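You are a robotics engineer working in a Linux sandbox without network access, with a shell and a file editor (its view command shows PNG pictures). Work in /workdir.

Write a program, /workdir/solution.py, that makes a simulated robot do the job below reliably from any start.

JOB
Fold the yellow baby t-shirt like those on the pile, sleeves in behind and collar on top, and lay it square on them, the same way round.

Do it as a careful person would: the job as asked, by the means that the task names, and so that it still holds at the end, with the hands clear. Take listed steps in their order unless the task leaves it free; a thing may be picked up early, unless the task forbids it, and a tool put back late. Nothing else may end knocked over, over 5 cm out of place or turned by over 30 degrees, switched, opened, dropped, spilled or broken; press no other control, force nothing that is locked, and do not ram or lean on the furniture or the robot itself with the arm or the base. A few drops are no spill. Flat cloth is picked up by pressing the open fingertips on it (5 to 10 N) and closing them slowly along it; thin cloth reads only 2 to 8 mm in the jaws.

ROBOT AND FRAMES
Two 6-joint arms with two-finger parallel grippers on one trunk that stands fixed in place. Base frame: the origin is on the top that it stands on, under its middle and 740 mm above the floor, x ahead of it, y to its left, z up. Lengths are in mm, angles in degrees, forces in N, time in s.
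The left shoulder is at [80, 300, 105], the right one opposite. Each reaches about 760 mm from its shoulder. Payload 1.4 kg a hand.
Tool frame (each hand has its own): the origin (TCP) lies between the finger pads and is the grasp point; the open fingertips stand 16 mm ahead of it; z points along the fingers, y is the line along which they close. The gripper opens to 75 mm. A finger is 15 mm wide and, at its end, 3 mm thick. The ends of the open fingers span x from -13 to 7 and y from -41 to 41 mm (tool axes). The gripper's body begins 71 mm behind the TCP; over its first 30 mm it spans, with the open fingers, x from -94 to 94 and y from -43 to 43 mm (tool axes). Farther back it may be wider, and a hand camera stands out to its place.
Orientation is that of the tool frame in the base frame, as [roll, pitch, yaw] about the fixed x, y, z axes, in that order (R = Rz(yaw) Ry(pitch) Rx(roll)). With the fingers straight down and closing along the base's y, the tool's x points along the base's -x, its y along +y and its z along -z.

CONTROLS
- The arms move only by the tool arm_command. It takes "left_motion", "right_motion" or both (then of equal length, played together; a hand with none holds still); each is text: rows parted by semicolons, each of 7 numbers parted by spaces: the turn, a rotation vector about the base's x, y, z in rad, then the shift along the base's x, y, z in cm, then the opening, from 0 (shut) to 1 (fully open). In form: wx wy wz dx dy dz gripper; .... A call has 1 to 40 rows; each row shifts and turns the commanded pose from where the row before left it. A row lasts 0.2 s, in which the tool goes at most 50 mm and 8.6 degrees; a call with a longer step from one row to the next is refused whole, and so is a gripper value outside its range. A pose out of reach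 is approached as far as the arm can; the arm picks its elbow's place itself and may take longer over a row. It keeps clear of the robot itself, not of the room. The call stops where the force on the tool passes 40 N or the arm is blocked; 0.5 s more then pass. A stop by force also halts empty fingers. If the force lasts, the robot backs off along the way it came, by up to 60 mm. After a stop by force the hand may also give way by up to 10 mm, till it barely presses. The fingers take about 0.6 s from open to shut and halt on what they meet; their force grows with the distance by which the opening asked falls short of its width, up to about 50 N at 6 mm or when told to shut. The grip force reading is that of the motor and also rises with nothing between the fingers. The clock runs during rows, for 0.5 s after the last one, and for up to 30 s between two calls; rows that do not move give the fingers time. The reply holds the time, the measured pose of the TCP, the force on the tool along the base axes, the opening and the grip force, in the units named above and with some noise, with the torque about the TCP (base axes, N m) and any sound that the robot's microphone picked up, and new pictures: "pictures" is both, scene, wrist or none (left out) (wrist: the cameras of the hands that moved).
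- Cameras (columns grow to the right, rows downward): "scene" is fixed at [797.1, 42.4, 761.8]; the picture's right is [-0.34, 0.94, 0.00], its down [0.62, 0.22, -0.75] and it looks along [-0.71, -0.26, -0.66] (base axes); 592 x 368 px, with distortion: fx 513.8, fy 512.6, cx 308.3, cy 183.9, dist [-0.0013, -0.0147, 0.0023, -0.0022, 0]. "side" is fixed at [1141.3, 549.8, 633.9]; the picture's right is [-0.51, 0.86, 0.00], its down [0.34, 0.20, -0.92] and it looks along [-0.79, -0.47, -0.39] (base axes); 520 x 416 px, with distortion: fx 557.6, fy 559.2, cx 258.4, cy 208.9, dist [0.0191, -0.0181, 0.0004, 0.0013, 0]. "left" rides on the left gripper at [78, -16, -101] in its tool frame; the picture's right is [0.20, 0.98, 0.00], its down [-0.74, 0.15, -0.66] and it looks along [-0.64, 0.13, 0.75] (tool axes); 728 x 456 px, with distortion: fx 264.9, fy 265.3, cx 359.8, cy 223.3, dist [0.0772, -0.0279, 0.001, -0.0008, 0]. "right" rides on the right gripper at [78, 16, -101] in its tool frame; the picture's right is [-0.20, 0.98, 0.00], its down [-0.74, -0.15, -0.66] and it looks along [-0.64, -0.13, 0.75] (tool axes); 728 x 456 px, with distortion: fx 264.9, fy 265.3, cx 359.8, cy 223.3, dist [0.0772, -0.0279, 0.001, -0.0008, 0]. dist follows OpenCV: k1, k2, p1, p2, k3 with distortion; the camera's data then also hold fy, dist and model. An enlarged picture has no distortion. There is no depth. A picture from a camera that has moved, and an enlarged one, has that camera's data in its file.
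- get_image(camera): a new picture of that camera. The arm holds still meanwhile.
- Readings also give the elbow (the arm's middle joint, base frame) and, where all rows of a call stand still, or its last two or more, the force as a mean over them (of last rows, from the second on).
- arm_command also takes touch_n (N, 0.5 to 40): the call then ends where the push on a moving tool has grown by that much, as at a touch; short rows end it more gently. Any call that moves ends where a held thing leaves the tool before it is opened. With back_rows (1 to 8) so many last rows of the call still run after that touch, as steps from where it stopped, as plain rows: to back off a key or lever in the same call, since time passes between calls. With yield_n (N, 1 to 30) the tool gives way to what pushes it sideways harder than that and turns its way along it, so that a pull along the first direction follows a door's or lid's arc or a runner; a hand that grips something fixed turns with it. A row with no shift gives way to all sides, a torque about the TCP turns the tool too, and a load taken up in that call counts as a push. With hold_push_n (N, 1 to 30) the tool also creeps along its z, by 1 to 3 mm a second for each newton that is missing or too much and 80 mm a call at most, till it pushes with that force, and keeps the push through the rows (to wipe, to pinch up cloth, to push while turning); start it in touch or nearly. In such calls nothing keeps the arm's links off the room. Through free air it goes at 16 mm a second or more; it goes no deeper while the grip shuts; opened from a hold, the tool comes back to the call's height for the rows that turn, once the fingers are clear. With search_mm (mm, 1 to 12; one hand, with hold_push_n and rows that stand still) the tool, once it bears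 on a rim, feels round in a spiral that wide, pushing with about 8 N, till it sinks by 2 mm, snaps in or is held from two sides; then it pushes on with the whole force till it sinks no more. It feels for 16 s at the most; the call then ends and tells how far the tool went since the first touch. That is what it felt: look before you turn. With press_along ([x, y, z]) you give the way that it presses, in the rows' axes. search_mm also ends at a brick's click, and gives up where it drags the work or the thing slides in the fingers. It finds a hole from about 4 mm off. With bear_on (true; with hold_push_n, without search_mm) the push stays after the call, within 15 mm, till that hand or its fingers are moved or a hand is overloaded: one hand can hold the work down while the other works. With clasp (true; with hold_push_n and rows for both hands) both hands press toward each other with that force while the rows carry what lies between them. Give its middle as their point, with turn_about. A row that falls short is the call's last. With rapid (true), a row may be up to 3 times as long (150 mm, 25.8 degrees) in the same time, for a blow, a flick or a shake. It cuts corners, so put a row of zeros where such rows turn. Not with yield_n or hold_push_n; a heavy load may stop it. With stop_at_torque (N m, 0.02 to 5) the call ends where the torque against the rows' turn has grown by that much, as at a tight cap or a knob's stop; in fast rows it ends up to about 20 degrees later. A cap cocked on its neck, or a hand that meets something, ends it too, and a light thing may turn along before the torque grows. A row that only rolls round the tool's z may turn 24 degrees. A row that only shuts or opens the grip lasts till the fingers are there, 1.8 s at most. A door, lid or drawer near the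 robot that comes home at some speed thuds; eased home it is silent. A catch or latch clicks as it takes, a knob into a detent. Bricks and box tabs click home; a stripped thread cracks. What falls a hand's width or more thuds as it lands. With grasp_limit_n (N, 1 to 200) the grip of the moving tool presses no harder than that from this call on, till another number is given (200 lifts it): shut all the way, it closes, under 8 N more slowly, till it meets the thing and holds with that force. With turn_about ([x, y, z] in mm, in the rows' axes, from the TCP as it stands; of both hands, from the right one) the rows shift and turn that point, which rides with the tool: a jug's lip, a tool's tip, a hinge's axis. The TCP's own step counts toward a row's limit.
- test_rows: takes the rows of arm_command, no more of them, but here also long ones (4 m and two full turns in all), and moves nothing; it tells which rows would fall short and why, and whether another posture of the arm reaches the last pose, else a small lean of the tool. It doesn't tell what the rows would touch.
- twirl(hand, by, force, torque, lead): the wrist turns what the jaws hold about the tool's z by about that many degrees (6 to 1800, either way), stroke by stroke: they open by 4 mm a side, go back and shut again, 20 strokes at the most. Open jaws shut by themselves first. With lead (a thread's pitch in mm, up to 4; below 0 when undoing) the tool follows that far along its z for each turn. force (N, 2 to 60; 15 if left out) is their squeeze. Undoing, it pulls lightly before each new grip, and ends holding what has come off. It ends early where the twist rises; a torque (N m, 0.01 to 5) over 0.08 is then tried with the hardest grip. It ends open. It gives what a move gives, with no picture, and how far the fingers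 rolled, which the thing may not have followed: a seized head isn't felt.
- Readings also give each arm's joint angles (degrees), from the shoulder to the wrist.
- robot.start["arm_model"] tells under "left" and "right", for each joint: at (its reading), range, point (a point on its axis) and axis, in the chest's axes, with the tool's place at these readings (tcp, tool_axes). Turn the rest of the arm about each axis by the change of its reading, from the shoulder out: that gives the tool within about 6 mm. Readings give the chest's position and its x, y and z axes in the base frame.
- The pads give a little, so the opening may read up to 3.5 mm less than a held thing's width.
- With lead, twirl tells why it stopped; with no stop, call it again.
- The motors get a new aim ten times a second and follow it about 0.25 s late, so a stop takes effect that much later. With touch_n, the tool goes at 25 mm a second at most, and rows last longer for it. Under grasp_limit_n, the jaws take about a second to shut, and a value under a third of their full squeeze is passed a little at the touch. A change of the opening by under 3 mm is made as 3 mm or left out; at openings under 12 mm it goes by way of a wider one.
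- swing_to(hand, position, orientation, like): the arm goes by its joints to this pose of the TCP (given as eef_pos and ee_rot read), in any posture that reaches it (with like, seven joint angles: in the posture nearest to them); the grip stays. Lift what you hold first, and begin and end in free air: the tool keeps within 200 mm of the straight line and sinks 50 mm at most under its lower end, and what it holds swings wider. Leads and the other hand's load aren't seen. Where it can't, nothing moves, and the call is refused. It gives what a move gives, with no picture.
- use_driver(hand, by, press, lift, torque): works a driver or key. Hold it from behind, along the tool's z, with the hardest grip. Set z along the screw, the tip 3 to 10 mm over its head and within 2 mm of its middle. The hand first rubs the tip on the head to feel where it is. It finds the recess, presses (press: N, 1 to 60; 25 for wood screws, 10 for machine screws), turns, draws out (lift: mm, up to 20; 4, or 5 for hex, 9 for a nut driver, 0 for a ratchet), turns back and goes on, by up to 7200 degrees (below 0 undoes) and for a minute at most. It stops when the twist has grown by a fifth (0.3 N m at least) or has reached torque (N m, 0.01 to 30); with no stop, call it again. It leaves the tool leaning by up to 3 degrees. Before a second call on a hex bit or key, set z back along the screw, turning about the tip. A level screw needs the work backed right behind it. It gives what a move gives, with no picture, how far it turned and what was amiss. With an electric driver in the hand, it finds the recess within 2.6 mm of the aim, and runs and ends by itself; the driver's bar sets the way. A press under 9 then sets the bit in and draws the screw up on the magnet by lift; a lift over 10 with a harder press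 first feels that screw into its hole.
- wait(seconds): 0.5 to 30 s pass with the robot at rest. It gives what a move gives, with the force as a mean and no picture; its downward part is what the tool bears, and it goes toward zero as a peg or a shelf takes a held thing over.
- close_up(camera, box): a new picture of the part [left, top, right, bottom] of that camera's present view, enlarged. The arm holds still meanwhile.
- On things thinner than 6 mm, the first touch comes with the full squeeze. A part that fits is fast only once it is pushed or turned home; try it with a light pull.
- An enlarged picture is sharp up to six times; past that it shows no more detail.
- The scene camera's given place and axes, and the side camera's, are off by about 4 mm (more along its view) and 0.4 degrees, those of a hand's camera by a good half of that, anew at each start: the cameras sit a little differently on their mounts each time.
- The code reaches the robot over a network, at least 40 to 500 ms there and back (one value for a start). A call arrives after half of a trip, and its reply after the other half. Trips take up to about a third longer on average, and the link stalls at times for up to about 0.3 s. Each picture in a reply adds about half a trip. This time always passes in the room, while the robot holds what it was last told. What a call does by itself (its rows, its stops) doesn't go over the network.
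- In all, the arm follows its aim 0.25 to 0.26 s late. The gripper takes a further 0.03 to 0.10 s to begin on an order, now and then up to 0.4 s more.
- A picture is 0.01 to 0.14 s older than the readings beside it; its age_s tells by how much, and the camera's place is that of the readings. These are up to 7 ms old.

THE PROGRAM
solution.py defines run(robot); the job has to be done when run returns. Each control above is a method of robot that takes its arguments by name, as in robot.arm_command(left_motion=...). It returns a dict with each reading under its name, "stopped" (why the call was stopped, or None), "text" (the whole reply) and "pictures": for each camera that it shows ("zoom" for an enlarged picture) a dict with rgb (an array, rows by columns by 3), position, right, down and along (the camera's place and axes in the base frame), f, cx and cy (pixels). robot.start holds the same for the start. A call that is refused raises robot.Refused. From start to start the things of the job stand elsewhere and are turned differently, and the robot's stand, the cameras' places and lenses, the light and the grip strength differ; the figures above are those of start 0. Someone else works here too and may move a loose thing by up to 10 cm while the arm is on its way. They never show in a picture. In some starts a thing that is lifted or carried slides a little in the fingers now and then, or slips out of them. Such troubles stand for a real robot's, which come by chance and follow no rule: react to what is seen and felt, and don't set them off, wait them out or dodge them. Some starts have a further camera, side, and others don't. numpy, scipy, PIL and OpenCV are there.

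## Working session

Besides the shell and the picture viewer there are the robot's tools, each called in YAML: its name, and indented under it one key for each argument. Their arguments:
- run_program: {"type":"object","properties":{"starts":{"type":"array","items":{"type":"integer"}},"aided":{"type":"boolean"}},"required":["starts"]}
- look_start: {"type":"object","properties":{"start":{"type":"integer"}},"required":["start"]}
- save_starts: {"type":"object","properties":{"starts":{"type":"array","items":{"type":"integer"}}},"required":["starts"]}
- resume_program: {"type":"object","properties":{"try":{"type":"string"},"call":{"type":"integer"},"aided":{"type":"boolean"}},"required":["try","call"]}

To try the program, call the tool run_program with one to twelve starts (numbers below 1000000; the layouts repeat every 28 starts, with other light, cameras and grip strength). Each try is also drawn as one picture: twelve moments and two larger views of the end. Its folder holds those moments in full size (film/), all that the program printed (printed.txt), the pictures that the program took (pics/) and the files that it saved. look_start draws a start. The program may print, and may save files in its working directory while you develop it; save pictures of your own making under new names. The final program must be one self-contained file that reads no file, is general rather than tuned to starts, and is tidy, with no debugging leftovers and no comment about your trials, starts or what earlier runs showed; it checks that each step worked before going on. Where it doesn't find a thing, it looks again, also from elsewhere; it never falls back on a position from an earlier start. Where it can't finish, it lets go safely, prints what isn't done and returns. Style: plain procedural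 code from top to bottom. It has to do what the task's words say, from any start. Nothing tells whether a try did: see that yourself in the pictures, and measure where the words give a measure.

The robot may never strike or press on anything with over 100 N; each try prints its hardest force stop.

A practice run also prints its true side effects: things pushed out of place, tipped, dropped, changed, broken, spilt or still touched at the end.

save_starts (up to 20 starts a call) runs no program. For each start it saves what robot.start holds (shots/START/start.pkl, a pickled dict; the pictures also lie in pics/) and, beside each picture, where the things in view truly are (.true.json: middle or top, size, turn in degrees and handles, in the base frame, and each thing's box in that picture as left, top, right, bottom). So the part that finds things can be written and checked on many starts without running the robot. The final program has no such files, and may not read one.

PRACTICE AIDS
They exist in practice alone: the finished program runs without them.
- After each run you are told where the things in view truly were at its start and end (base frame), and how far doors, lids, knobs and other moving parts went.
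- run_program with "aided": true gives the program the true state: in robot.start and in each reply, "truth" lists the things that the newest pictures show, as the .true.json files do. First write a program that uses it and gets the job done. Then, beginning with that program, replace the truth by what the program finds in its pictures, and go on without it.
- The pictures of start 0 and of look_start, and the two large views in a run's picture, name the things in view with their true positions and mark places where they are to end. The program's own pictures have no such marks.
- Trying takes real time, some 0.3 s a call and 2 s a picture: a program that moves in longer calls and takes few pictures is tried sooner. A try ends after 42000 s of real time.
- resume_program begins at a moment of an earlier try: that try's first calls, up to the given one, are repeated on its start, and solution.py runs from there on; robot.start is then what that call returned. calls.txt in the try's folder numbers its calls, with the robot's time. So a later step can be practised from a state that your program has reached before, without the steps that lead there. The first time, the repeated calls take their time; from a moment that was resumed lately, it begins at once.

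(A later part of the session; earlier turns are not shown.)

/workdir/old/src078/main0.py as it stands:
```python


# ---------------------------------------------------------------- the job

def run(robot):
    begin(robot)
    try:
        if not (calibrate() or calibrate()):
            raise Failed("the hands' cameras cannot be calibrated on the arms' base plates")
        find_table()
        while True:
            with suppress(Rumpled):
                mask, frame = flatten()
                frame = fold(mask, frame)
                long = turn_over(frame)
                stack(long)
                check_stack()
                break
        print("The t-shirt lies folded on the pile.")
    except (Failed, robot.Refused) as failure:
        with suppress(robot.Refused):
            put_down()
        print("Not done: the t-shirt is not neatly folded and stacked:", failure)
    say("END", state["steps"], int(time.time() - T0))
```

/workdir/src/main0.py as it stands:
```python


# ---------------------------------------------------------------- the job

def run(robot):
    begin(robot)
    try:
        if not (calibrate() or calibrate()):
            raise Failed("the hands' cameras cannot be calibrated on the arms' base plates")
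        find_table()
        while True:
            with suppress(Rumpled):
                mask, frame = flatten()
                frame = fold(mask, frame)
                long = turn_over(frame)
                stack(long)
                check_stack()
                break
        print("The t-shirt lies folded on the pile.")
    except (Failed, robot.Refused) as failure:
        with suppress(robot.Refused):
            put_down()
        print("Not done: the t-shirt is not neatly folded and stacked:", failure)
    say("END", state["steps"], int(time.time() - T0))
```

View /workdir/view/a.png

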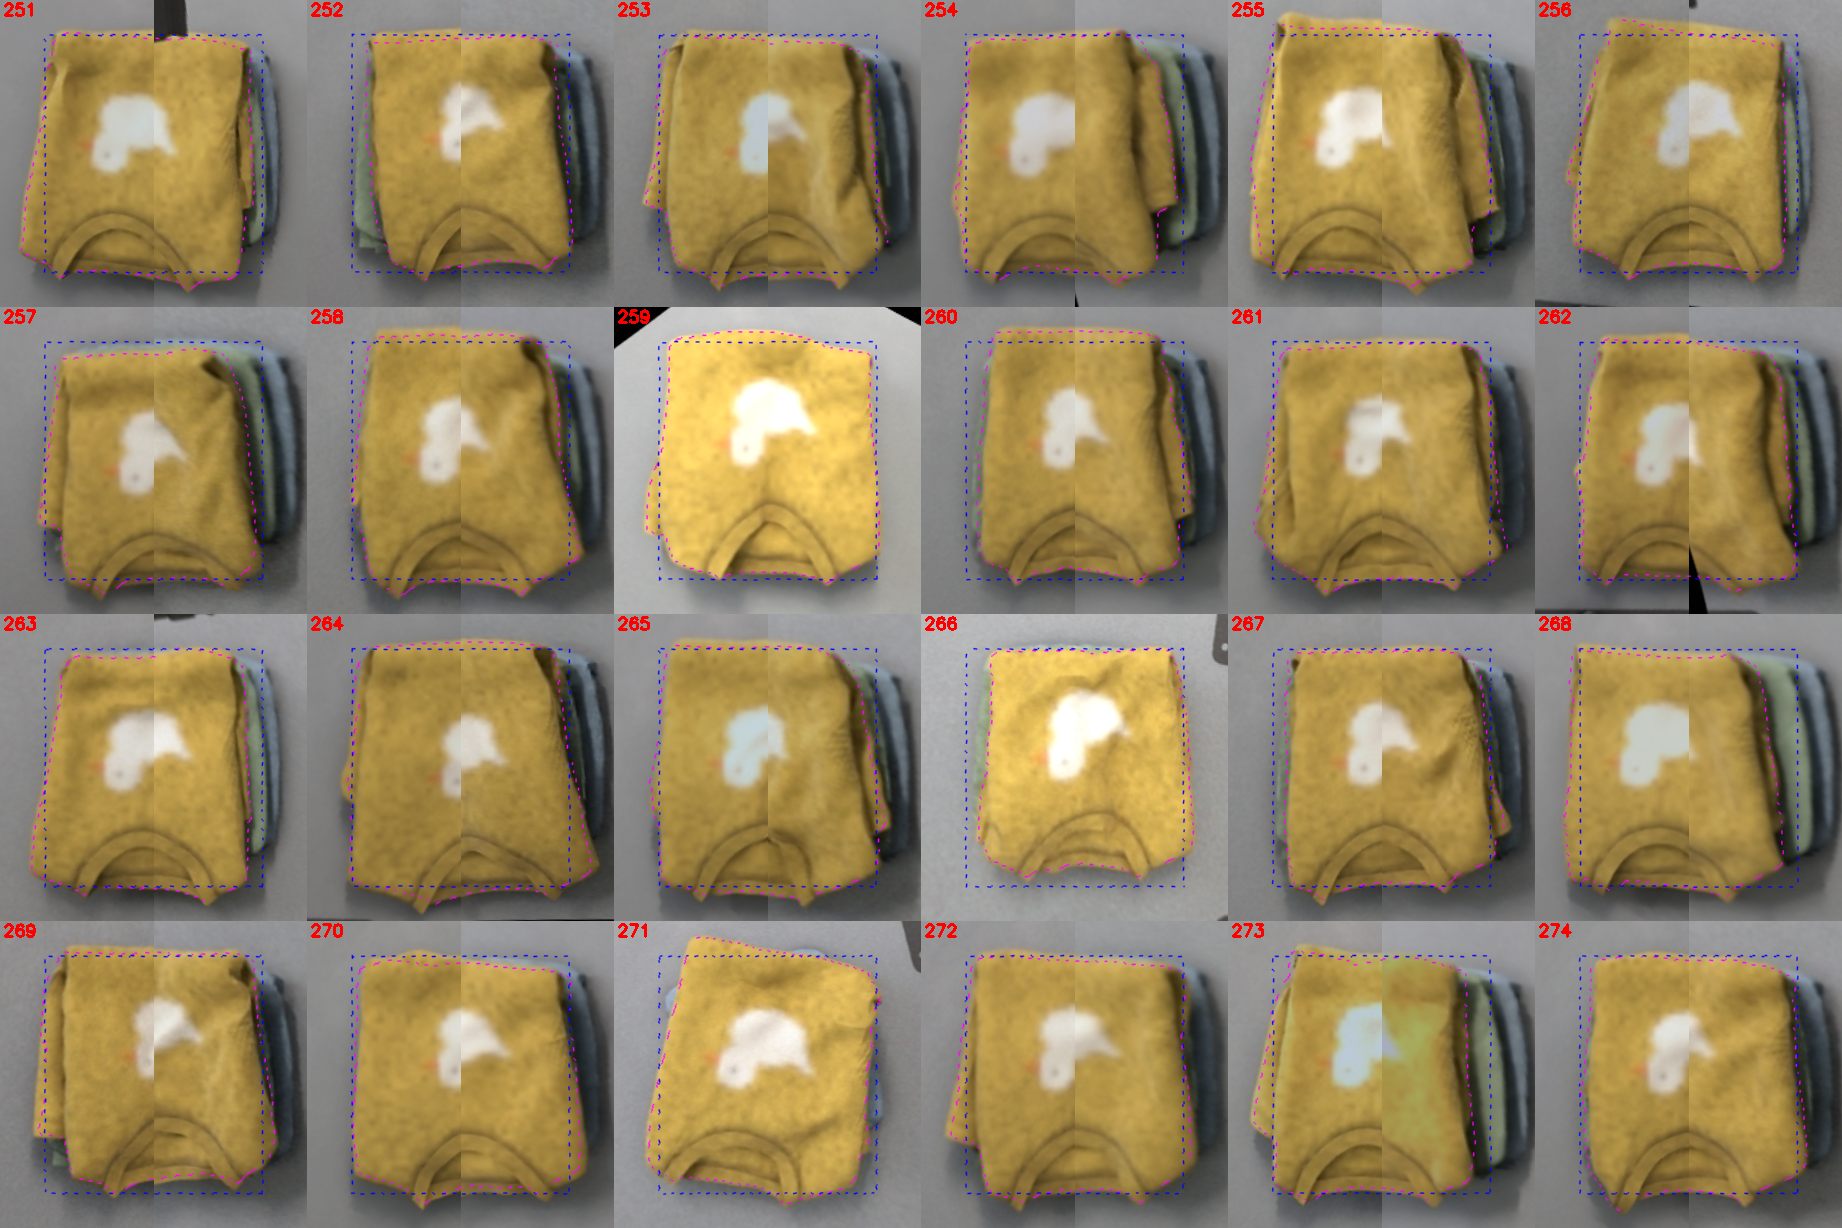

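```bash
cd /workdir; ls; wc -l src/*.py solution.py; cmp solution.py old/final078.py && echo same; cat final.sh build.sh
```

```text
__pycache__
build.sh
final.sh
old
pics
runs
shots
solution.py
src
start0
tools
view
   253 src/act.py
    52 src/dbg.py
     8 src/e23.py
     9 src/e24.py
    13 src/e25.py
    54 src/e26.py
    44 src/e26lib.py
    36 src/e27.py
    39 src/e28.py
    17 src/e29.py
    39 src/e30.py
    16 src/e31.py
    46 src/e32.py
    18 src/e33.py
    14 src/e34.py
    11 src/e35.py
   166 src/fit.py
   530 src/fold.py
   195 src/kin.py
    24 src/main0.py
     5 src/mk.py
   153 src/mot.py
     1 src/off6.py
     8 src/res.py
   100 src/top.py
   141 src/vis.py
  1532 solution.py
  3524 total
same
#!/bin/bash
# the clean build
cd /workdir; (cd src; cat kin.py mot.py vis.py top.py fit.py act.py fold.py main0.py) | python3 -c "
import sys,re
s=sys.stdin.read()
s=re.sub(r'(?m)^ +(say|log|keep|keep_views|keep_cameras|note_why|why|zoom)\(.*\n','',s)
s=s.replace('    faults = {\"overhang\"','    return {\"overhang\"').replace('    return faults\n','')
s=re.sub(r'(?m)^ {14}(\"[a-z ]+\": .*/ [0-9.]+[,}])$',lambda m:' '*12+m[1],s)
s=re.sub(r'\n+(# -{20})',r'\n\n\n\1',s)
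s=re.sub(r'\n{4,}','\n\n\n',s)
sys.stdout.write(s)" > ${1:-solution.py}
#!/bin/bash
# build.sh part... : solution.py = library + parts
cd /workdir; (cd src; cat kin.py mot.py vis.py top.py fit.py act.py fold.py dbg.py "$@") > solution.py
```

```bash
cd /workdir; cat src/fold.py
```

```text
# ---------------------------------------------------------------- looking

MOST_STEPS = 95


def find_table():
    """Notes the table's grey in each hand's camera, and how far ahead it ends."""
    cameras = views_from(SURVEY)
    state["edge"] = min(map(table_edge, cameras))
    state["farthest"] += 150.0 * (state["edge"] < FARTHEST)
    state["grey"] = {camera["hand"]: camera["grey"] for camera in cameras}
    say("EDGE", list(map(table_edge, cameras)))


def find_things(height=8.0):
    """Notes where the pile and the basket stand; gives the cameras that have looked, and the shirt's cells."""
    state["steps"] += 1
    if state["steps"] > MOST_STEPS:
        raise Failed("it has not come out right in many tries")
    for further in ([], [PARKED], [OUTWARD]):
        cameras, found = [], []
        for postures in (*further, ASIDE, SURVEY):
            views = views_from(postures) + ([look("scene")] if postures is PARKED else [])
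            found += [(length(pile[0][0] - view["position"][:2]), pile)
                      for view, pile in zip(views, map(pile_in, views)) if pile]
            cameras = views + cameras
        if found:
            state["pile"], state["pile size"] = min(found, key=lambda sight: sight[0])[1]
            say("  pile", state["pile"][0], heading(state["pile"][1][0]), state["pile size"])
        mask = shirt_mask(cameras, height)
        keep_cameras(cameras)
        if "pile" in state and mask.sum() > 6000:
            pile = box(state["pile"], *np.outer(state["pile size"] - 30.0, (-0.5, 0.5)))
            basket = np.any(list(map(basket_cells, cameras[2:4])), 0)
            state["clear"] = np.minimum(distance_to(pile) - 15.0, distance_to(basket)).clip(0.0)
            return cameras, mask
    raise Failed("it is not to be seen" if "pile" in state else "the pile of folded shirts is not to be seen")


def lane(half):
    """The y about which something of this half width lies clear of pile and basket, and in reach of both hands."""
    taken = points_of(state["clear"] < 1.0)[:, 1]
    return min(np.min(taken[taken > 0.0], initial=300.0) - 25.0 - half, -50.0)


# ---------------------------------------------------------------- spreading the shirt out

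def laying(spots, inwards, wide, apart, hang, end, line, run, **grip):
    """Lifts the shirt till it hangs, turns the spots' line, and draws it down over the length run to the frame end."""
    middle = np.mean(spots, 0)
    turn = wrap(line - heading(spots[0] - spots[-1])) * (len(spots) - 1)
    hub = out_of(end, (np.clip(into(end, middle)[0], 130.0, 200.0), 0.0))
    close, low = length(spots[0] - spots[-1]), min(hang, run - 20.0)
    way = [(0.85 * middle + 0.15 * hub, 80.0 + 4.0 * floor_at(middle), 0.0, close, 0.0),
           ((middle + hub) / 2, 0.85 * hang, 0.4, close, 0.0),
           (hub, hang + 30.0, 1.0, close, 0.0), (hub, hang + 30.0, 1.0, wide, 0.0)]
    way += [(out_of(end, (u, 0.0)), z, 1.0, apart, tilt) for u, z, tilt in (
        (run, hang + 15.0, 0.0), (0.75 * run, low - 40.0, 0.0), (40.0, 25.0, 10.0), (0.0, 14.0, 15.0))]
    ways = [[stop(xy + gap / 2 * toward(heading(spot - middle) + share * turn), z, share * turn, tilt * end[1][0])
             for xy, z, share, gap, tilt in way] for spot in spots]
    return action(spots, inwards, ways, BRUSH_OFF, **grip)


def aside():
    """Where a lay across the table ends, clear of the pile."""
    return frame_at((min(state["edge"] - 135.0, 310.0), lane(100.0) + 50.0), -90.0)


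def spreadings(corners, edge, run, apart=None):
    """Ways to lay the shirt across the table by one corner, or toward the robot by two that are held that far apart."""
    spots = [point + (26.0 if edge else 14.0) * inward for point, inward, _ in corners]
    inwards = [inward for _, inward, _ in corners]
    if len(corners) == 1:
        ways = [(0.0, 0.0, 385.0, aside(), 0.0, run)]
    else:
        wide, spans = (apart, (apart, 0.88 * apart, 0.75 * apart)) if apart else (410.0, (330.0,))
        lines = sorted((90.0, -90.0), key=lambda line: abs(wrap(line - heading(spots[0] - spots[1]))))
        ways = [(wide, gap, 250.0 if wide > 300.0 else 290.0, frame_at((x, lane(gap / 2 + 22.0)), 0.0), line, 520.0 - x)
                for gap in spans for x in (190.0, 205.0, 230.0) for line in lines]
    return (laying(spots, inwards, *way, slack=45.0 if edge else 90.0, thick=28.0, edge=edge) for way in ways)


def lay(plan, mask, layings):
    """Lays the shirt by the plan. Two hands first draw it taut and go on by the layings for that span; gives it."""
    span, pair = 0.0, len(plan["jobs"]) == 2
    if not grab(plan, mask, max(job["thick"] for job in plan["jobs"].values()) / 2):
        state["held"] = state["held"] if state["moved"] else [job["spot"] for job in plan["jobs"].values()]
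        return span
    if pair and carry(plan, 0, 3):
        move(paths_of(plan, stops_of(plan, 3, 4)), speed=8.0, touch_n=6.0)
        left, right = (p + axes @ FINGERTIPS for p, axes in map(pose, HANDS))
        span = length(left - right)
        say("  span", round(span))
        plan = replanned(plan, layings(0.96 * span)) or plan
    finish(plan, 4 * pair)
    state["held"] = [job["end"] for job in plan["jobs"].values()]
    return span


def spread(mask):
    """Opens the shirt out: by two corners if they lie far apart, else by the one that hung lowest the last time."""
    middle = points_of(mask)[distance_to(~mask)[mask].argmax()]
    held = state["held"] or [middle]
    corners = corners_of(grown(grown(mask, -5), 5) & box(frame_at((0, 0), 0), (0, state["edge"]), (-900, 900)))
    corners = [corner for corner in corners if state["clear"][cell(corner[0])] > 15.0 and not floor_at(middle)]

    def farthest_from(places):
        return sorted(corners, key=lambda corner: 0.8 * max(corner[2], 70.0) - length(corner[0] - places).min())

    least = 240.0 if mask.sum() > 50000 else state["least"]
    pairs = [(first, second) for first in farthest_from(held)[:2] for second in farthest_from([first[0]])
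             if length(first[0] - held).min() > 70.0 and length(first[0] - second[0]) > least]
    choices = itertools.product((430.0, 250.0), pairs + list(zip(farthest_from(held))), (True, False))
    for run, chosen, edge in (*choices, (250.0, [(middle, toward(0.0), 180.0)], False)):
        plan = first_plan(spreadings(chosen, edge, run))
        if plan:
            break
    else:
        raise Failed("it is out of reach")
    say("SPREAD", [(c[0].round(), round(c[2])) for c in chosen], round(length(chosen[0][0] - chosen[-1][0])), edge, run)
    state["least"] = min(state["least"] - 20.0, 335.0) if len(chosen) == 1 else np.inf
    if lay(plan, mask, partial(spreadings, chosen, edge, run)) > 320.0:
        state["least"] = 200.0


def folding_place(sleeve):
    """Where the hem is to lie for the shirt to be on the table, with this much room for its left sleeve."""
    x = np.clip(state["edge"] - 315.0, 120.0, 170.0)
    outline = [(u, min(sleeve, HALF_WIDTH + 25.0)) for u in (0.0, 60.0, 120.0)]
    outline += [(u, sleeve) for u in (200.0, 250.0, 300.0)]
    free = [y for y in range(-170, -19, 5) if state["clear"][cell(np.add(outline, (x, y)))].min() > 15.0]
    return frame_at((x, max(free, default=-170.0)), 0.0)


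def hem_layings(spots, hem, end, runs, apart=None):
    """Ways to lay the shirt by the corners of its hem, held that far apart, to the frame end."""
    return (laying(spots, [hem[1][0]] * 2, apart or 220.0, apart or 204.0, 303.0, end, heading(end[1][1]), run,
                   slack=45.0) for run in runs)


def hem_plan(mask, hem, face_up):
    """The plan and the layings that take the shirt face down to the folding place or else part of the way round.

    Also tells whether they go all the way.
    """
    spots = []
    for side in SIDES[::-1] if face_up else SIDES:
        v = side * (edge_at(mask, hem, 24.0, side) - 24.0)
        spots.append(out_of(hem, (extent(mask, hem, 0, v)[0] + 22.0, v)))
    x, y = np.clip(folding_place(200.0)[0] + (25.0, 0.0), (158.0, -135.0), (np.inf, -25.0))
    for direct, end, runs in ((True, frame_at((max(x, 85.0 - 0.7 * y), y), 0.0), (368.0, 340.0)),
                              (False, aside(), (340.0, 290.0, 240.0, 190.0))):
        layings = partial(hem_layings, spots, hem, end, runs)
        plan = first_plan(layings())
        if plan:
            say("HEM", hem[0], round(heading(hem[1][0])), "up" * int(face_up), "direct" if direct else "turn", round(length(spots[0] - spots[1])))
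            return plan, layings, direct
    return None


def flat_frame(mask, hem):
    """The frame of the shirt if it lies flat with its sleeves out and its collar ahead, else None."""
    rows = np.array([30.0, 70.0, 110.0, 150.0])
    edges = np.array([extent(mask, hem, 1, u) for u in rows])
    slope, start = np.polyfit(rows, edges.mean(1), 1)
    frame = frame_at(out_of(hem, (0.0, start + 30.0 * slope)), heading(hem[1][0]) + np.degrees(slope) / 2)
    ends = [out_of(frame, (extent(mask, frame, 0, v)[1], v)) for v in (-85.0, -42.0, 0.0, 42.0, 85.0)]
    short = [(u - into(frame, end)[0]) * (end[0] < state["edge"] - 12.0)
             for u, end in zip((304, 325, 315, 325, 304), ends)]
    sleeves = [(side * into(frame, points_of(mask))[:, 1]).max() for side in SIDES]
    say("  flat?", frame[0], round(heading(frame[1][0])), "widths", np.ptp(edges, axis=1), "short", np.array(short), "sleeves", np.array(sleeves))
    flat = np.ptp(edges, axis=1).min() > 2 * HALF_WIDTH - 12.0 and max(short) < 22.0 and min(sleeves) > 144.0
    way = heading(frame[1][0]) + heading((SHIRT_LENGTH, 0.8 * neck_in(mask, frame)))
    say(*["  edges", frame[0], round(way, 1), "neck"] if flat else [""])
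    return frame_at(frame[0], way) if flat and abs(way) < 30.0 else None


def flatten():
    """Works on the shirt till it lies flat and face down; gives its cells and its frame."""
    lays_left, smoothed, state["held"] = 0, False, []
    while True:
        cameras, mask = find_things()
        hem = hem_in(mask, state["held"])
        face_up = hem and is_face_up(cameras, mask, hem)
        frame = hem and not face_up and flat_frame(mask, hem)
        found = hem and lays_left > 0 and not (frame and smoothed) and hem_plan(mask, hem, face_up)
        smoothed = found and not face_up
        if found:
            plan, layings, direct = found
            lay(plan, mask, layings)
            lays_left -= 1 + 2 * direct
        elif frame:
            return mask, frame
        else:
            spread(mask)
            lays_left = 7


# ---------------------------------------------------------------- folding and stacking

PACKET = np.array([166.0, 146.0])  # the length and width to which the shirt is folded
STACKED = np.array([176.0, 160.0])  # and those that it then takes, like the shirts of the pile
TURNED = 168.0  # the way in which its collar points once it is turned over
ROWS = {"body": np.array([20.0, 60.0, 100.0]), "sleeve": np.array([150.0, 195.0, 240.0, 280.0])}


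def edges_of(mask, frame, side, parts=ROWS):
    return np.array([edge_at(mask, frame, u, side) for part in parts for u in ROWS[part]])


def followed(before, frame, side):
    """The shirt's cells and frame after a step that has left its hem and this side's edge as they were."""
    after, rows, own = find_things(9.0)[1], np.linspace(30.0, 170.0, 6), into(frame, points_of(before))
    edges, points, fits = [edge_at(before, frame, u, side) for u in rows], points_of(after), []
    for way in heading(frame[1][0]) + np.array([0.0, -20.0, 20.0]):
        now = frame_at(out_of(frame_at(points.mean(0), way), -own.mean(0)), way)
        for _ in range(4):
            ahead = np.percentile(into(now, points)[:, 0], 2) - np.percentile(own[:, 0], 2)
            off = side * np.subtract([edge_at(after, now, u + ahead, side) for u in rows], edges)
            slope, start = np.polyfit(rows, off, 1)
            now = frame_at(out_of(now, (ahead, start)), heading(now[1][0]) + heading((1.0, slope)))
        fits.append((off.std() + 100.0 * (~before[cell(out_of(frame, into(now, points)))]).mean(), now))
    misfit, now = min(fits, key=lambda fit: fit[0])
    say("  edges", now[0], round(heading(now[1][0]), 1), edges_of(after, now, 1.0), edges_of(after, now, -1.0), misfit)
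    if misfit > 16.0:
        raise Rumpled
    return after, now


def placed(mask, frame, sleeve):
    """Slides the shirt by its leading edge to the folding place, unless it is near it; gives its cells and frame."""
    for slack in (1.0, 1.6):
        place = folding_place(sleeve)
        (x, y), turn = frame[0] - place[0], heading(frame[1][0])
        if max(frame[0][0] - 125.0, x + 8.0) > 0.0 and max(x / 15.0, -y / 21.0, y / 12.0, abs(turn) / 9.0) < slack:
            break
        y += 3.0 * turn
        if abs(y) > abs(x):
            grips = [(u, -np.sign(y)) for u in (55.0, 235.0)]
        else:
            grips = [(25.0 if x > 0 else 250.0, side) for side in SIDES]
        spots = [(u, side * min(edge_at(mask, frame, u, side) - 24.0, HALF_WIDTH + 15.0)) for u, side in grips]
        say("SLIDE", place[0], np.array(spots).ravel())
        slide(mask, out_of(frame, spots), out_of(place, spots))
        mask, frame = followed(mask, frame, -1.0)
    return mask, frame


def side_folds(mask, frame, side, parts, pull=0.0):
    """Ways to turn these parts of one side onto the back, the sleeve farther by pull."""
    rows, out = np.arange(172.0, 300.0, 8.0), side * frame[1][1]
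    edges = np.array([edge_at(mask, frame, u, side) for u in rows])
    cuff = min(np.average(rows, weights=np.maximum(edges - edges.max() + 30.0, 0.0)) + 16.0, 262.0)
    for low, opening in itertools.product((32.0, 52.0), (40.0, 30.0)):
        near, far = edge_at(mask, frame, low, side) - 14.0 - 2.0 * side, edge_at(mask, frame, cuff, side) - 20.0
        inner, end = 42.0 - 6.0 * side, np.interp(far, (120.0, 190.0), (46.0, 3.0 + 10.0 * side)) - pull
        arches = {"body": (low, near, 0.05, [(near - 10, 20, 5), (near - 20, 30, 20), ((near - 20 + inner) / 2, 33, 35),
                                           (inner - 2, 30, 42), (inner - 3, 23, 48), (inner, 16, 50)]),
                  "sleeve": (cuff, far, np.interp(far, (140.0, 180.0), (0.04, 0.08)),
                             [(far - 12, 24, 0), (far - 26, 38, 0), ((far - 26 + end) / 2, 34 + 0.17 * (far - end), 0),
                              (end, 38, 15), (end - 4, 30, 27), (end - 2, 22, 35)])}
        spots, ways = [], []
        for u, start, slant, arch in map(arches.get, parts):
            spots.append(out_of(frame, (u, side * start)))
            ways.append([stop(out_of(frame, (u + slant * (v - start), side * v)), z, 0.0, tilt * out)
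                         for v, z, tilt in arch])
        yield action(spots, [-out, -out], ways, SIDE_OFF, opening, slack=15.0)


def crease_seen(hand, frame, side):
    """How far from the shirt's middle the hand that holds a sleeve sees the shoulder's crease."""
    camera = look(hand)
    cloth, seen = cloth_in(camera, 22.0)
    edges = {u: edge_at(largest(cloth), frame, u, side) for u in (210.0, 230.0, 250.0, 270.0) if cloth.any()}
    keep_views("held", [camera], frame=frame, side=side)
    say("  held", np.array(list(edges.values())), [int(seen[cell(out_of(frame, (u, side * (v + 5.0))))]) for u, v in edges.items()])
    sure = [v for u, v in edges.items() if v > 55.0 and seen[cell(out_of(frame, (u, side * (v + 5.0))))]]
    return np.mean(sorted(sure)[-2:] or 0.0)


def fold_side(mask, frame, side, parts):
    """Turns these parts of one side onto the back, drawing the sleeve on till the shoulder is seen to be narrow."""
    folds = partial(side_folds, mask, frame, side)
    plan = first_plan(folds(parts), 90.0, [HANDS[::-int(side)][-len(parts):]]) or first_plan(folds(parts), 90.0)
    if not plan:
        parts = parts[-1:]
        plan = first_plan(folds(parts))
    say("SIDE", side, plan and [(h, parts[j["number"]]) for h, j in plan["jobs"].items()])
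    if not plan or not grab(plan, mask):
        return
    hand, pull = max(plan["jobs"], key=lambda hand: plan["jobs"][hand]["number"]), 0.0
    for attempt in range(2 if carry(plan, 0, 4) and "sleeve" in parts else 0):
        excess = crease_seen(hand, frame, side) - PACKET[1] / 2 - 4.0 - side
        if excess < 3.0:
            break
        pull += min(1.6 * excess, 28.0)
        plan = replanned(plan, folds(parts, pull)) or plan
        move(paths_of(plan, stops_of(plan, 3, 4)))
    finish(plan, 4)


def half_folds(mask, frame):
    """Ways to turn the hem of the narrowed shirt over onto its shoulders."""
    hem, chest = extent(mask, frame, 1, 28.0), extent(mask, frame, 1, 250.0)
    collar = np.clip(into(frame, points_of(mask))[:, 0].max(), SHIRT_LENGTH - 15.0, SHIRT_LENGTH + 3.0)
    for inset in (22.0, 17.0, 11.0):
        spots, ways = [], []
        for v, drift in zip(hem + [inset, -inset], (chest - hem).mean() + np.array([-3.0, 3.0])):
            start = extent(mask, frame, 0, v)[0] + 21.0
            end = 2 * (collar - PACKET[0]) - 22.0 - start
            spots.append(out_of(frame, (start, v)))
            arch = [(0.02, 0.2, 0.0), (0.14, 0.4, 0.0), (0.5, 0.47, 5.0), (0.78, 0.39, 15.0), (0.94, 0.26, 25.0),
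                    (1.0, 0.14, 35.0)]
            ways.append([stop(out_of(frame, (start + share * (end - start), v + min(2 * share, 1.0) * drift)),
                              rise * (end - start), 0.0, -tilt * frame[1][0]) for share, rise, tilt in arch])
        yield action(spots, [frame[1][0]] * 2, ways, LIFT_OFF, opening=44.0, slack=35.0, thick=18.0)


def fold(mask, frame):
    """Folds the flat shirt into a packet that lies face down; gives the frame in which it lay."""
    for side in SIDES:
        for attempt in range(3):
            parts = [part for part, most in (("body", 100.0), ("sleeve", 128.0))
                     if edges_of(mask, frame, side, [part]).max() > most]
            if not parts:
                break
            if len(parts) == 2:
                mask, frame = placed(mask, frame, edges_of(mask, frame, 1.0).max() + 35.0 * (side > 0))
            fold_side(mask, frame, side, parts)
            mask, frame = followed(mask, frame, -side)
        if np.abs(edges_of(mask, frame, side) - PACKET[1] / 2).max() > 22.0:
            raise Rumpled
    for attempt in range(3):
        middles = (edges_of(mask, frame, 1.0) - edges_of(mask, frame, -1.0)) / 2
        slope, start = np.polyfit(np.concatenate(list(ROWS.values())), middles, 1)
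        frame = frame_at(out_of(frame, (0.0, start)), heading(frame[1][0]) + np.degrees(slope))
        plan = first_plan(half_folds(mask, frame), 90.0) or first_plan(half_folds(mask, frame))
        say("HALF", into(frame, points_of(mask))[:, 0].max())
        if plan and grab(plan, mask):
            finish(plan)
            return frame
        mask, frame = followed(mask, frame, 1.0)
    raise Rumpled


def packet_in(mask, way):
    """The frame in the middle of a packet's closed end that points about this way, and its length and width."""
    middle, _, turn = cv2.minAreaRect(points_of(mask).astype(np.float32))
    frame = frame_at(middle, turn + 90.0 * np.round(wrap(way - turn) / 90.0))
    frame = fitted_box(2.0 * mask - 1.0, np.sqrt(12.0) * into(frame, points_of(mask)).std(0), frame)
    size = np.ptp(np.percentile(into(frame, points_of(mask)), [0.2, 99.8], axis=0), axis=0)
    return (out_of(frame, (extent(mask, frame, 0, 0.0)[0], 0.0)), frame[1]), size


def find_packet(floor, way):
    """Makes sure that the shirt, lying at this height, is a packet; gives the cameras and its cells, frame and size."""
    cameras, mask = find_things(floor + 18.0)
    packet, size = packet_in(mask, way)
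    say("PACKET", packet[0], heading(packet[1][0]), size, mask.sum() / size.prod())
    if mask.sum() < 0.78 * size.prod() or (np.abs(size - (PACKET + STACKED) / 2) > (35.0, 28.0)).any():
        keep(None, mask)
        raise Rumpled
    return cameras, mask, packet, size


def turnings(mask, packet, long, over, goal):
    """Ways to lift a packet by the corners of its closed end and to lay it in goal, turned over or not, collar ahead.

    From the third stop to the seventh the hands swing the collar ahead, so that it lands face up.
    """
    turn = wrap(heading(goal[1][0]) - heading(packet[1][0]) + 180.0 * over)
    grips = np.array([(extent(mask, packet, 0, v)[0] + 32.0, v) for v in extent(mask, packet, 1, 35.0) + [24.0, -24.0]])
    middle = np.percentile(into(packet, points_of(mask))[:, 1], [0.2, 99.8]).mean()
    offsets = (grips - (grips[:, 0].mean(), middle)) * (1.0 - over, 1.0) + [(0.0, -4.0), (0.0, 4.0)]
    spots, floor, end = out_of(packet, grips), floor_at(goal[0]), 35.0 - long / 2
    for hover in np.arange(55.0 if floor else 85.0, 0.0, -10.0):
        way = [(out_of(packet, (u, middle)), z, 0.0, 0.0) for u, z in ((35.0, 100.0), (60.0, long + 20.0))]
        way += [(out_of(goal, (a, 0.0)), floor + z, turn, tilt) for a, z, tilt in (
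            (hover - 292.0, long + 20.0, 0.0), (hover - 182.0, long + 20.0, 1.0), (hover - 40.0, long + 5.0, 1.0),
            (hover - 8.0, 100.0, 10.0), (hover, 82.0, 10.0), (0.65 * hover + 0.35 * end, 82.0, 25.0),
            (0.2 * hover + 0.8 * end, 60.0, 30.0), (end, 24.0, 40.0))]
        ways = [[stop(out_of(frame_at(xy, heading(packet[1][0]) + turned), offset), z, turned, tilt * goal[1][0])
                 for xy, z, turned, tilt in way] for offset in offsets]
        yield action(spots, [packet[1][0]] * 2, ways, SLIP_OFF, opening=56.0, slack=8.0, thick=30.0)


def haulings(packet, goal):
    """Ways for one hand to draw a packet by its closed end, like a trailer, round a bow and straight onto the pile."""
    shares, tongue = np.linspace(0.0, 1.0, 13), 100.0
    for straight in (230.0, 200.0, 170.0):
        tails = [out_of(packet, (32.0 + tongue, 0.0)), out_of(goal, (straight, 12.0))]
        bow = CubicHermiteSpline([0.0, 1.0], tails, -length(tails[1] - tails[0]) * np.array([packet[1][0], goal[1][0]]))
        places = bow(shares) + tongue * unit(bow(shares, 1))
        turns = np.unwrap(wrap(heading(-bow(shares, 1)) - heading(packet[1][0])), period=360.0)
        heights = np.interp(length(places - goal[0]), (170.0, 260.0), (PILE_HEIGHT + 45.0, 35.0))
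        way = list(map(stop, places, heights, turns))
        way += [stop(out_of(goal, (a, 6.0)), PILE_HEIGHT + z, turns[-1], tilt * goal[1][0])
                for a, z, tilt in ((-46.0, 42.0, 20.0), (-58.0, 26.0, 30.0))]
        yield action(places[:1], [packet[1][0]], [way], SLIP_OFF, opening=56.0, slack=8.0, thick=30.0)


def pile_now():
    """The pile's frame by what shows of it beside the carried packet."""
    cameras = [look(name) for name in ("scene", *HANDS)]
    keep_views("pile", cameras)
    votes = sum(weight * (2.0 * found - seen)
                for weight, (found, seen) in zip((0.3, 1.0, 1.0), map(pile_cells, cameras)))
    return fitted_box(votes, state["pile size"], state["pile"], 15.0)


def swing_down(plan):
    carry(plan, 3, 7, speed=149.5)
    finish(plan, 7)


def turn_over(frame):
    """Lays the packet face up on the table; gives its length."""
    for attempt in range(3):
        _, mask, packet, size = find_packet(0.0, heading(frame[1][0]))
        long = np.clip(SHIRT_LENGTH - 4.0 - into(frame, packet[0])[0], size[0], size[0] + 15.0)
        goal = frame_at((min(state["edge"] - 145.0, 310.0), lane(110.0)), TURNED)
        ways = partial(turnings, mask, packet, long, True, goal)
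        plan = first_plan(ways(), 180.0) or first_plan(ways())
        if plan and grab(plan, mask):
            carry(plan, 0, 3, rest=2)
            swing_down(plan)
            return long
    raise Rumpled


def square_up(place):
    """Pushes the pile's top shirt back by its closed end if it has been drawn from this place."""
    pile, end = state["pile"], -state["pile size"][0] / 2 - 6.0
    back = into(pile, place[0])[0]
    way = [stop(out_of(pile, (end + u, 0.0)), PILE_HEIGHT - 16.0, 0.0, 30.0 * pile[1][0])
           for u in (-25.0, back, back - 25.0)]
    push = action([way[0][:2]], pile[1][:1], [way], STAND_OFF, 0.0, slack=90.0, thick=60.0, edge=False)
    plan = 8.0 < back < 45.0 and first_plan([push])
    say("SQUARE", back, plan and plan["cost"])
    if plan:
        go_over(plan)
        if move(paths_of(plan, [PINCH - 1, PINCH + 2])) and move(paths_of(plan, stops_of(plan, 1, 2)), speed=10.0):
            state["pile"] = out_of(pile, (back, 0.0)), pile[1]
        finish(plan, 2)


def carry_to_pile(plan, ways, hauled):
    """Takes the packet to the pile, follows that if it has been moved or drawn along, and lays the packet down."""
    pause, place = -2 if hauled else 3, state["pile"]
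    pile = pile_now() if carry(plan, 0, pause, rest=2) else place
    say("  pile now", pile[0], heading(pile[1][0]), state.get("piles"))
    if hauled:
        pile = out_of(place, (np.clip(into(place, pile[0])[0] + 4.0, -35.0, 0.0), 0.0)), place[1]
    if length(pile[0] - place[0]) > (6.0 if hauled else 15.0):
        state["pile"], plan = pile, replanned(plan, ways(pile)) or plan
        move(paths_of(plan, stops_of(plan, 0, pause)[-1:]), rest=3)
    if hauled:
        finish(plan, pause)
        square_up(place)
    else:
        swing_down(plan)


def stack(long):
    """Lifts the packet onto the pile, or draws it there with one hand where two do not reach."""
    for attempt in range(3):
        _, mask, packet, size = find_packet(0.0, TURNED)
        ways, place = partial(turnings, mask, packet, max(size[0] - 8.0, long - 5.0), False), state["pile"]
        lift = first_plan(ways(place), 180.0) or first_plan(ways(place))
        plan = lift or first_plan(haulings(packet, place))
        if plan and grab(plan, mask):
            carry_to_pile(plan, ways if lift else partial(haulings, packet), not lift)
            return
    raise Rumpled


# ---------------------------------------------------------------- judging the result

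def creases(camera, mask, collar, height):
    """How much of the folded shirt's top, but for its collar and print, is in shaded grooves or on their edges."""
    rgb, seen = top_view(camera, height)
    yellow, light = is_yellow(rgb), cv2.GaussianBlur(np.log(rgb[..., :2].sum(2)), (0, 0), 2.0)
    depth = cv2.morphologyEx(np.where(yellow, light, np.median(light[mask])), cv2.MORPH_BLACKHAT, disc(20))
    marks = np.maximum(depth - 0.1, 0.0) + np.maximum(10.0 * np.hypot(*np.gradient(light)) - 0.2, 0.0)
    points = points_of(grown(mask, -12) & grown(yellow & seen, -8))
    return marks[cell(points[length(points - collar[0]) > 62.0])].sum()


def faults_of(cameras, mask, packet, size):
    """The faults of the shirt on the pile, each as a share of what may be allowed."""
    pile, points, top = (out_of(state["pile"], (5.0, 0.0)), state["pile"][1]), points_of(mask), PILE_HEIGHT + 25.0
    nearest = min(cameras, key=lambda camera: (length(camera["position"][:2] - pile[0])
                                               + (mask & ~top_view(camera, top)[1]).sum() / 10.0))
    front = mask & box(pile, (0.0, 150.0), (-150.0, 150.0))
    facings = heading(pile[1][0]) + np.array([-15.0, 0.0, 15.0])
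    collar, clear = collar_in(cameras, front if front.any() else mask, top, facings)
    limits = np.percentile(into(pile, points), [0.2, 99.8], axis=0)
    beyond = limits * [[-1.0], [1.0]] - STACKED / 2
    own = into((points.mean(0), packet[1]), points)
    sticking_out = np.percentile(np.abs(own), 99.8, axis=0) - np.sqrt(3.0) * own.std(0)
    uncovered = largest(pile_cells(nearest)[0] & grown(mask, 40))
    off_middle = into(packet, out_of(collar, (-35.0, 0.0)))[1], into(pile, collar[0])[1] - limits[:, 1].mean()
    faults = {"overhang": beyond.max() / 17.0,
              "shortfall": -beyond.min() / 21.0,
              "wrong size": np.abs(beyond.sum(0) - (2.0, 4.0)).max() / 22.0,
              "gaps in the outline": (1.0 - mask.sum() / size.prod()) / 0.18,
              "turned": abs(wrap(heading(packet[1][0]) - heading(pile[1][0]))) / 10.0,
              "part sticking out": (sticking_out.max() - 3.0) / 10.0,
              "collar hidden": (1.1 - clear) / 0.55,
              "collar aside": np.abs(off_middle).max() / 21.0,
              "print hidden": 3.0 - max(print_area(camera, grown(mask, -12), top) for camera in cameras) / 1000.0,
              "creases": creases(nearest, mask, collar, top + 5.0) / 370.0,
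              "pile uncovered": distance_to(mask)[uncovered].max(initial=0.0) / 26.0}
    say("RESULT", beyond.T.ravel(), "faults", np.array(list(faults.values())) * 100)
    keep(None, mask)
    zoom(at(points_of(mask).mean(0), 50), 200)
    return faults


def check_stack():
    """Makes sure that the shirt lies neat and square on the pile; the first tries are judged the most strictly."""
    faults = faults_of(*find_packet(PILE_HEIGHT, heading(state["pile"][1][0])))
    worst = max(faults, key=faults.get)
    if faults[worst] < min(0.8 + state["steps"] / 200.0, 1.0):
        return
    if state["steps"] > MOST_STEPS - 20:
        raise Failed(f"it lies folded on the pile, but with a fault ({worst})")
    raise Rumpled
```

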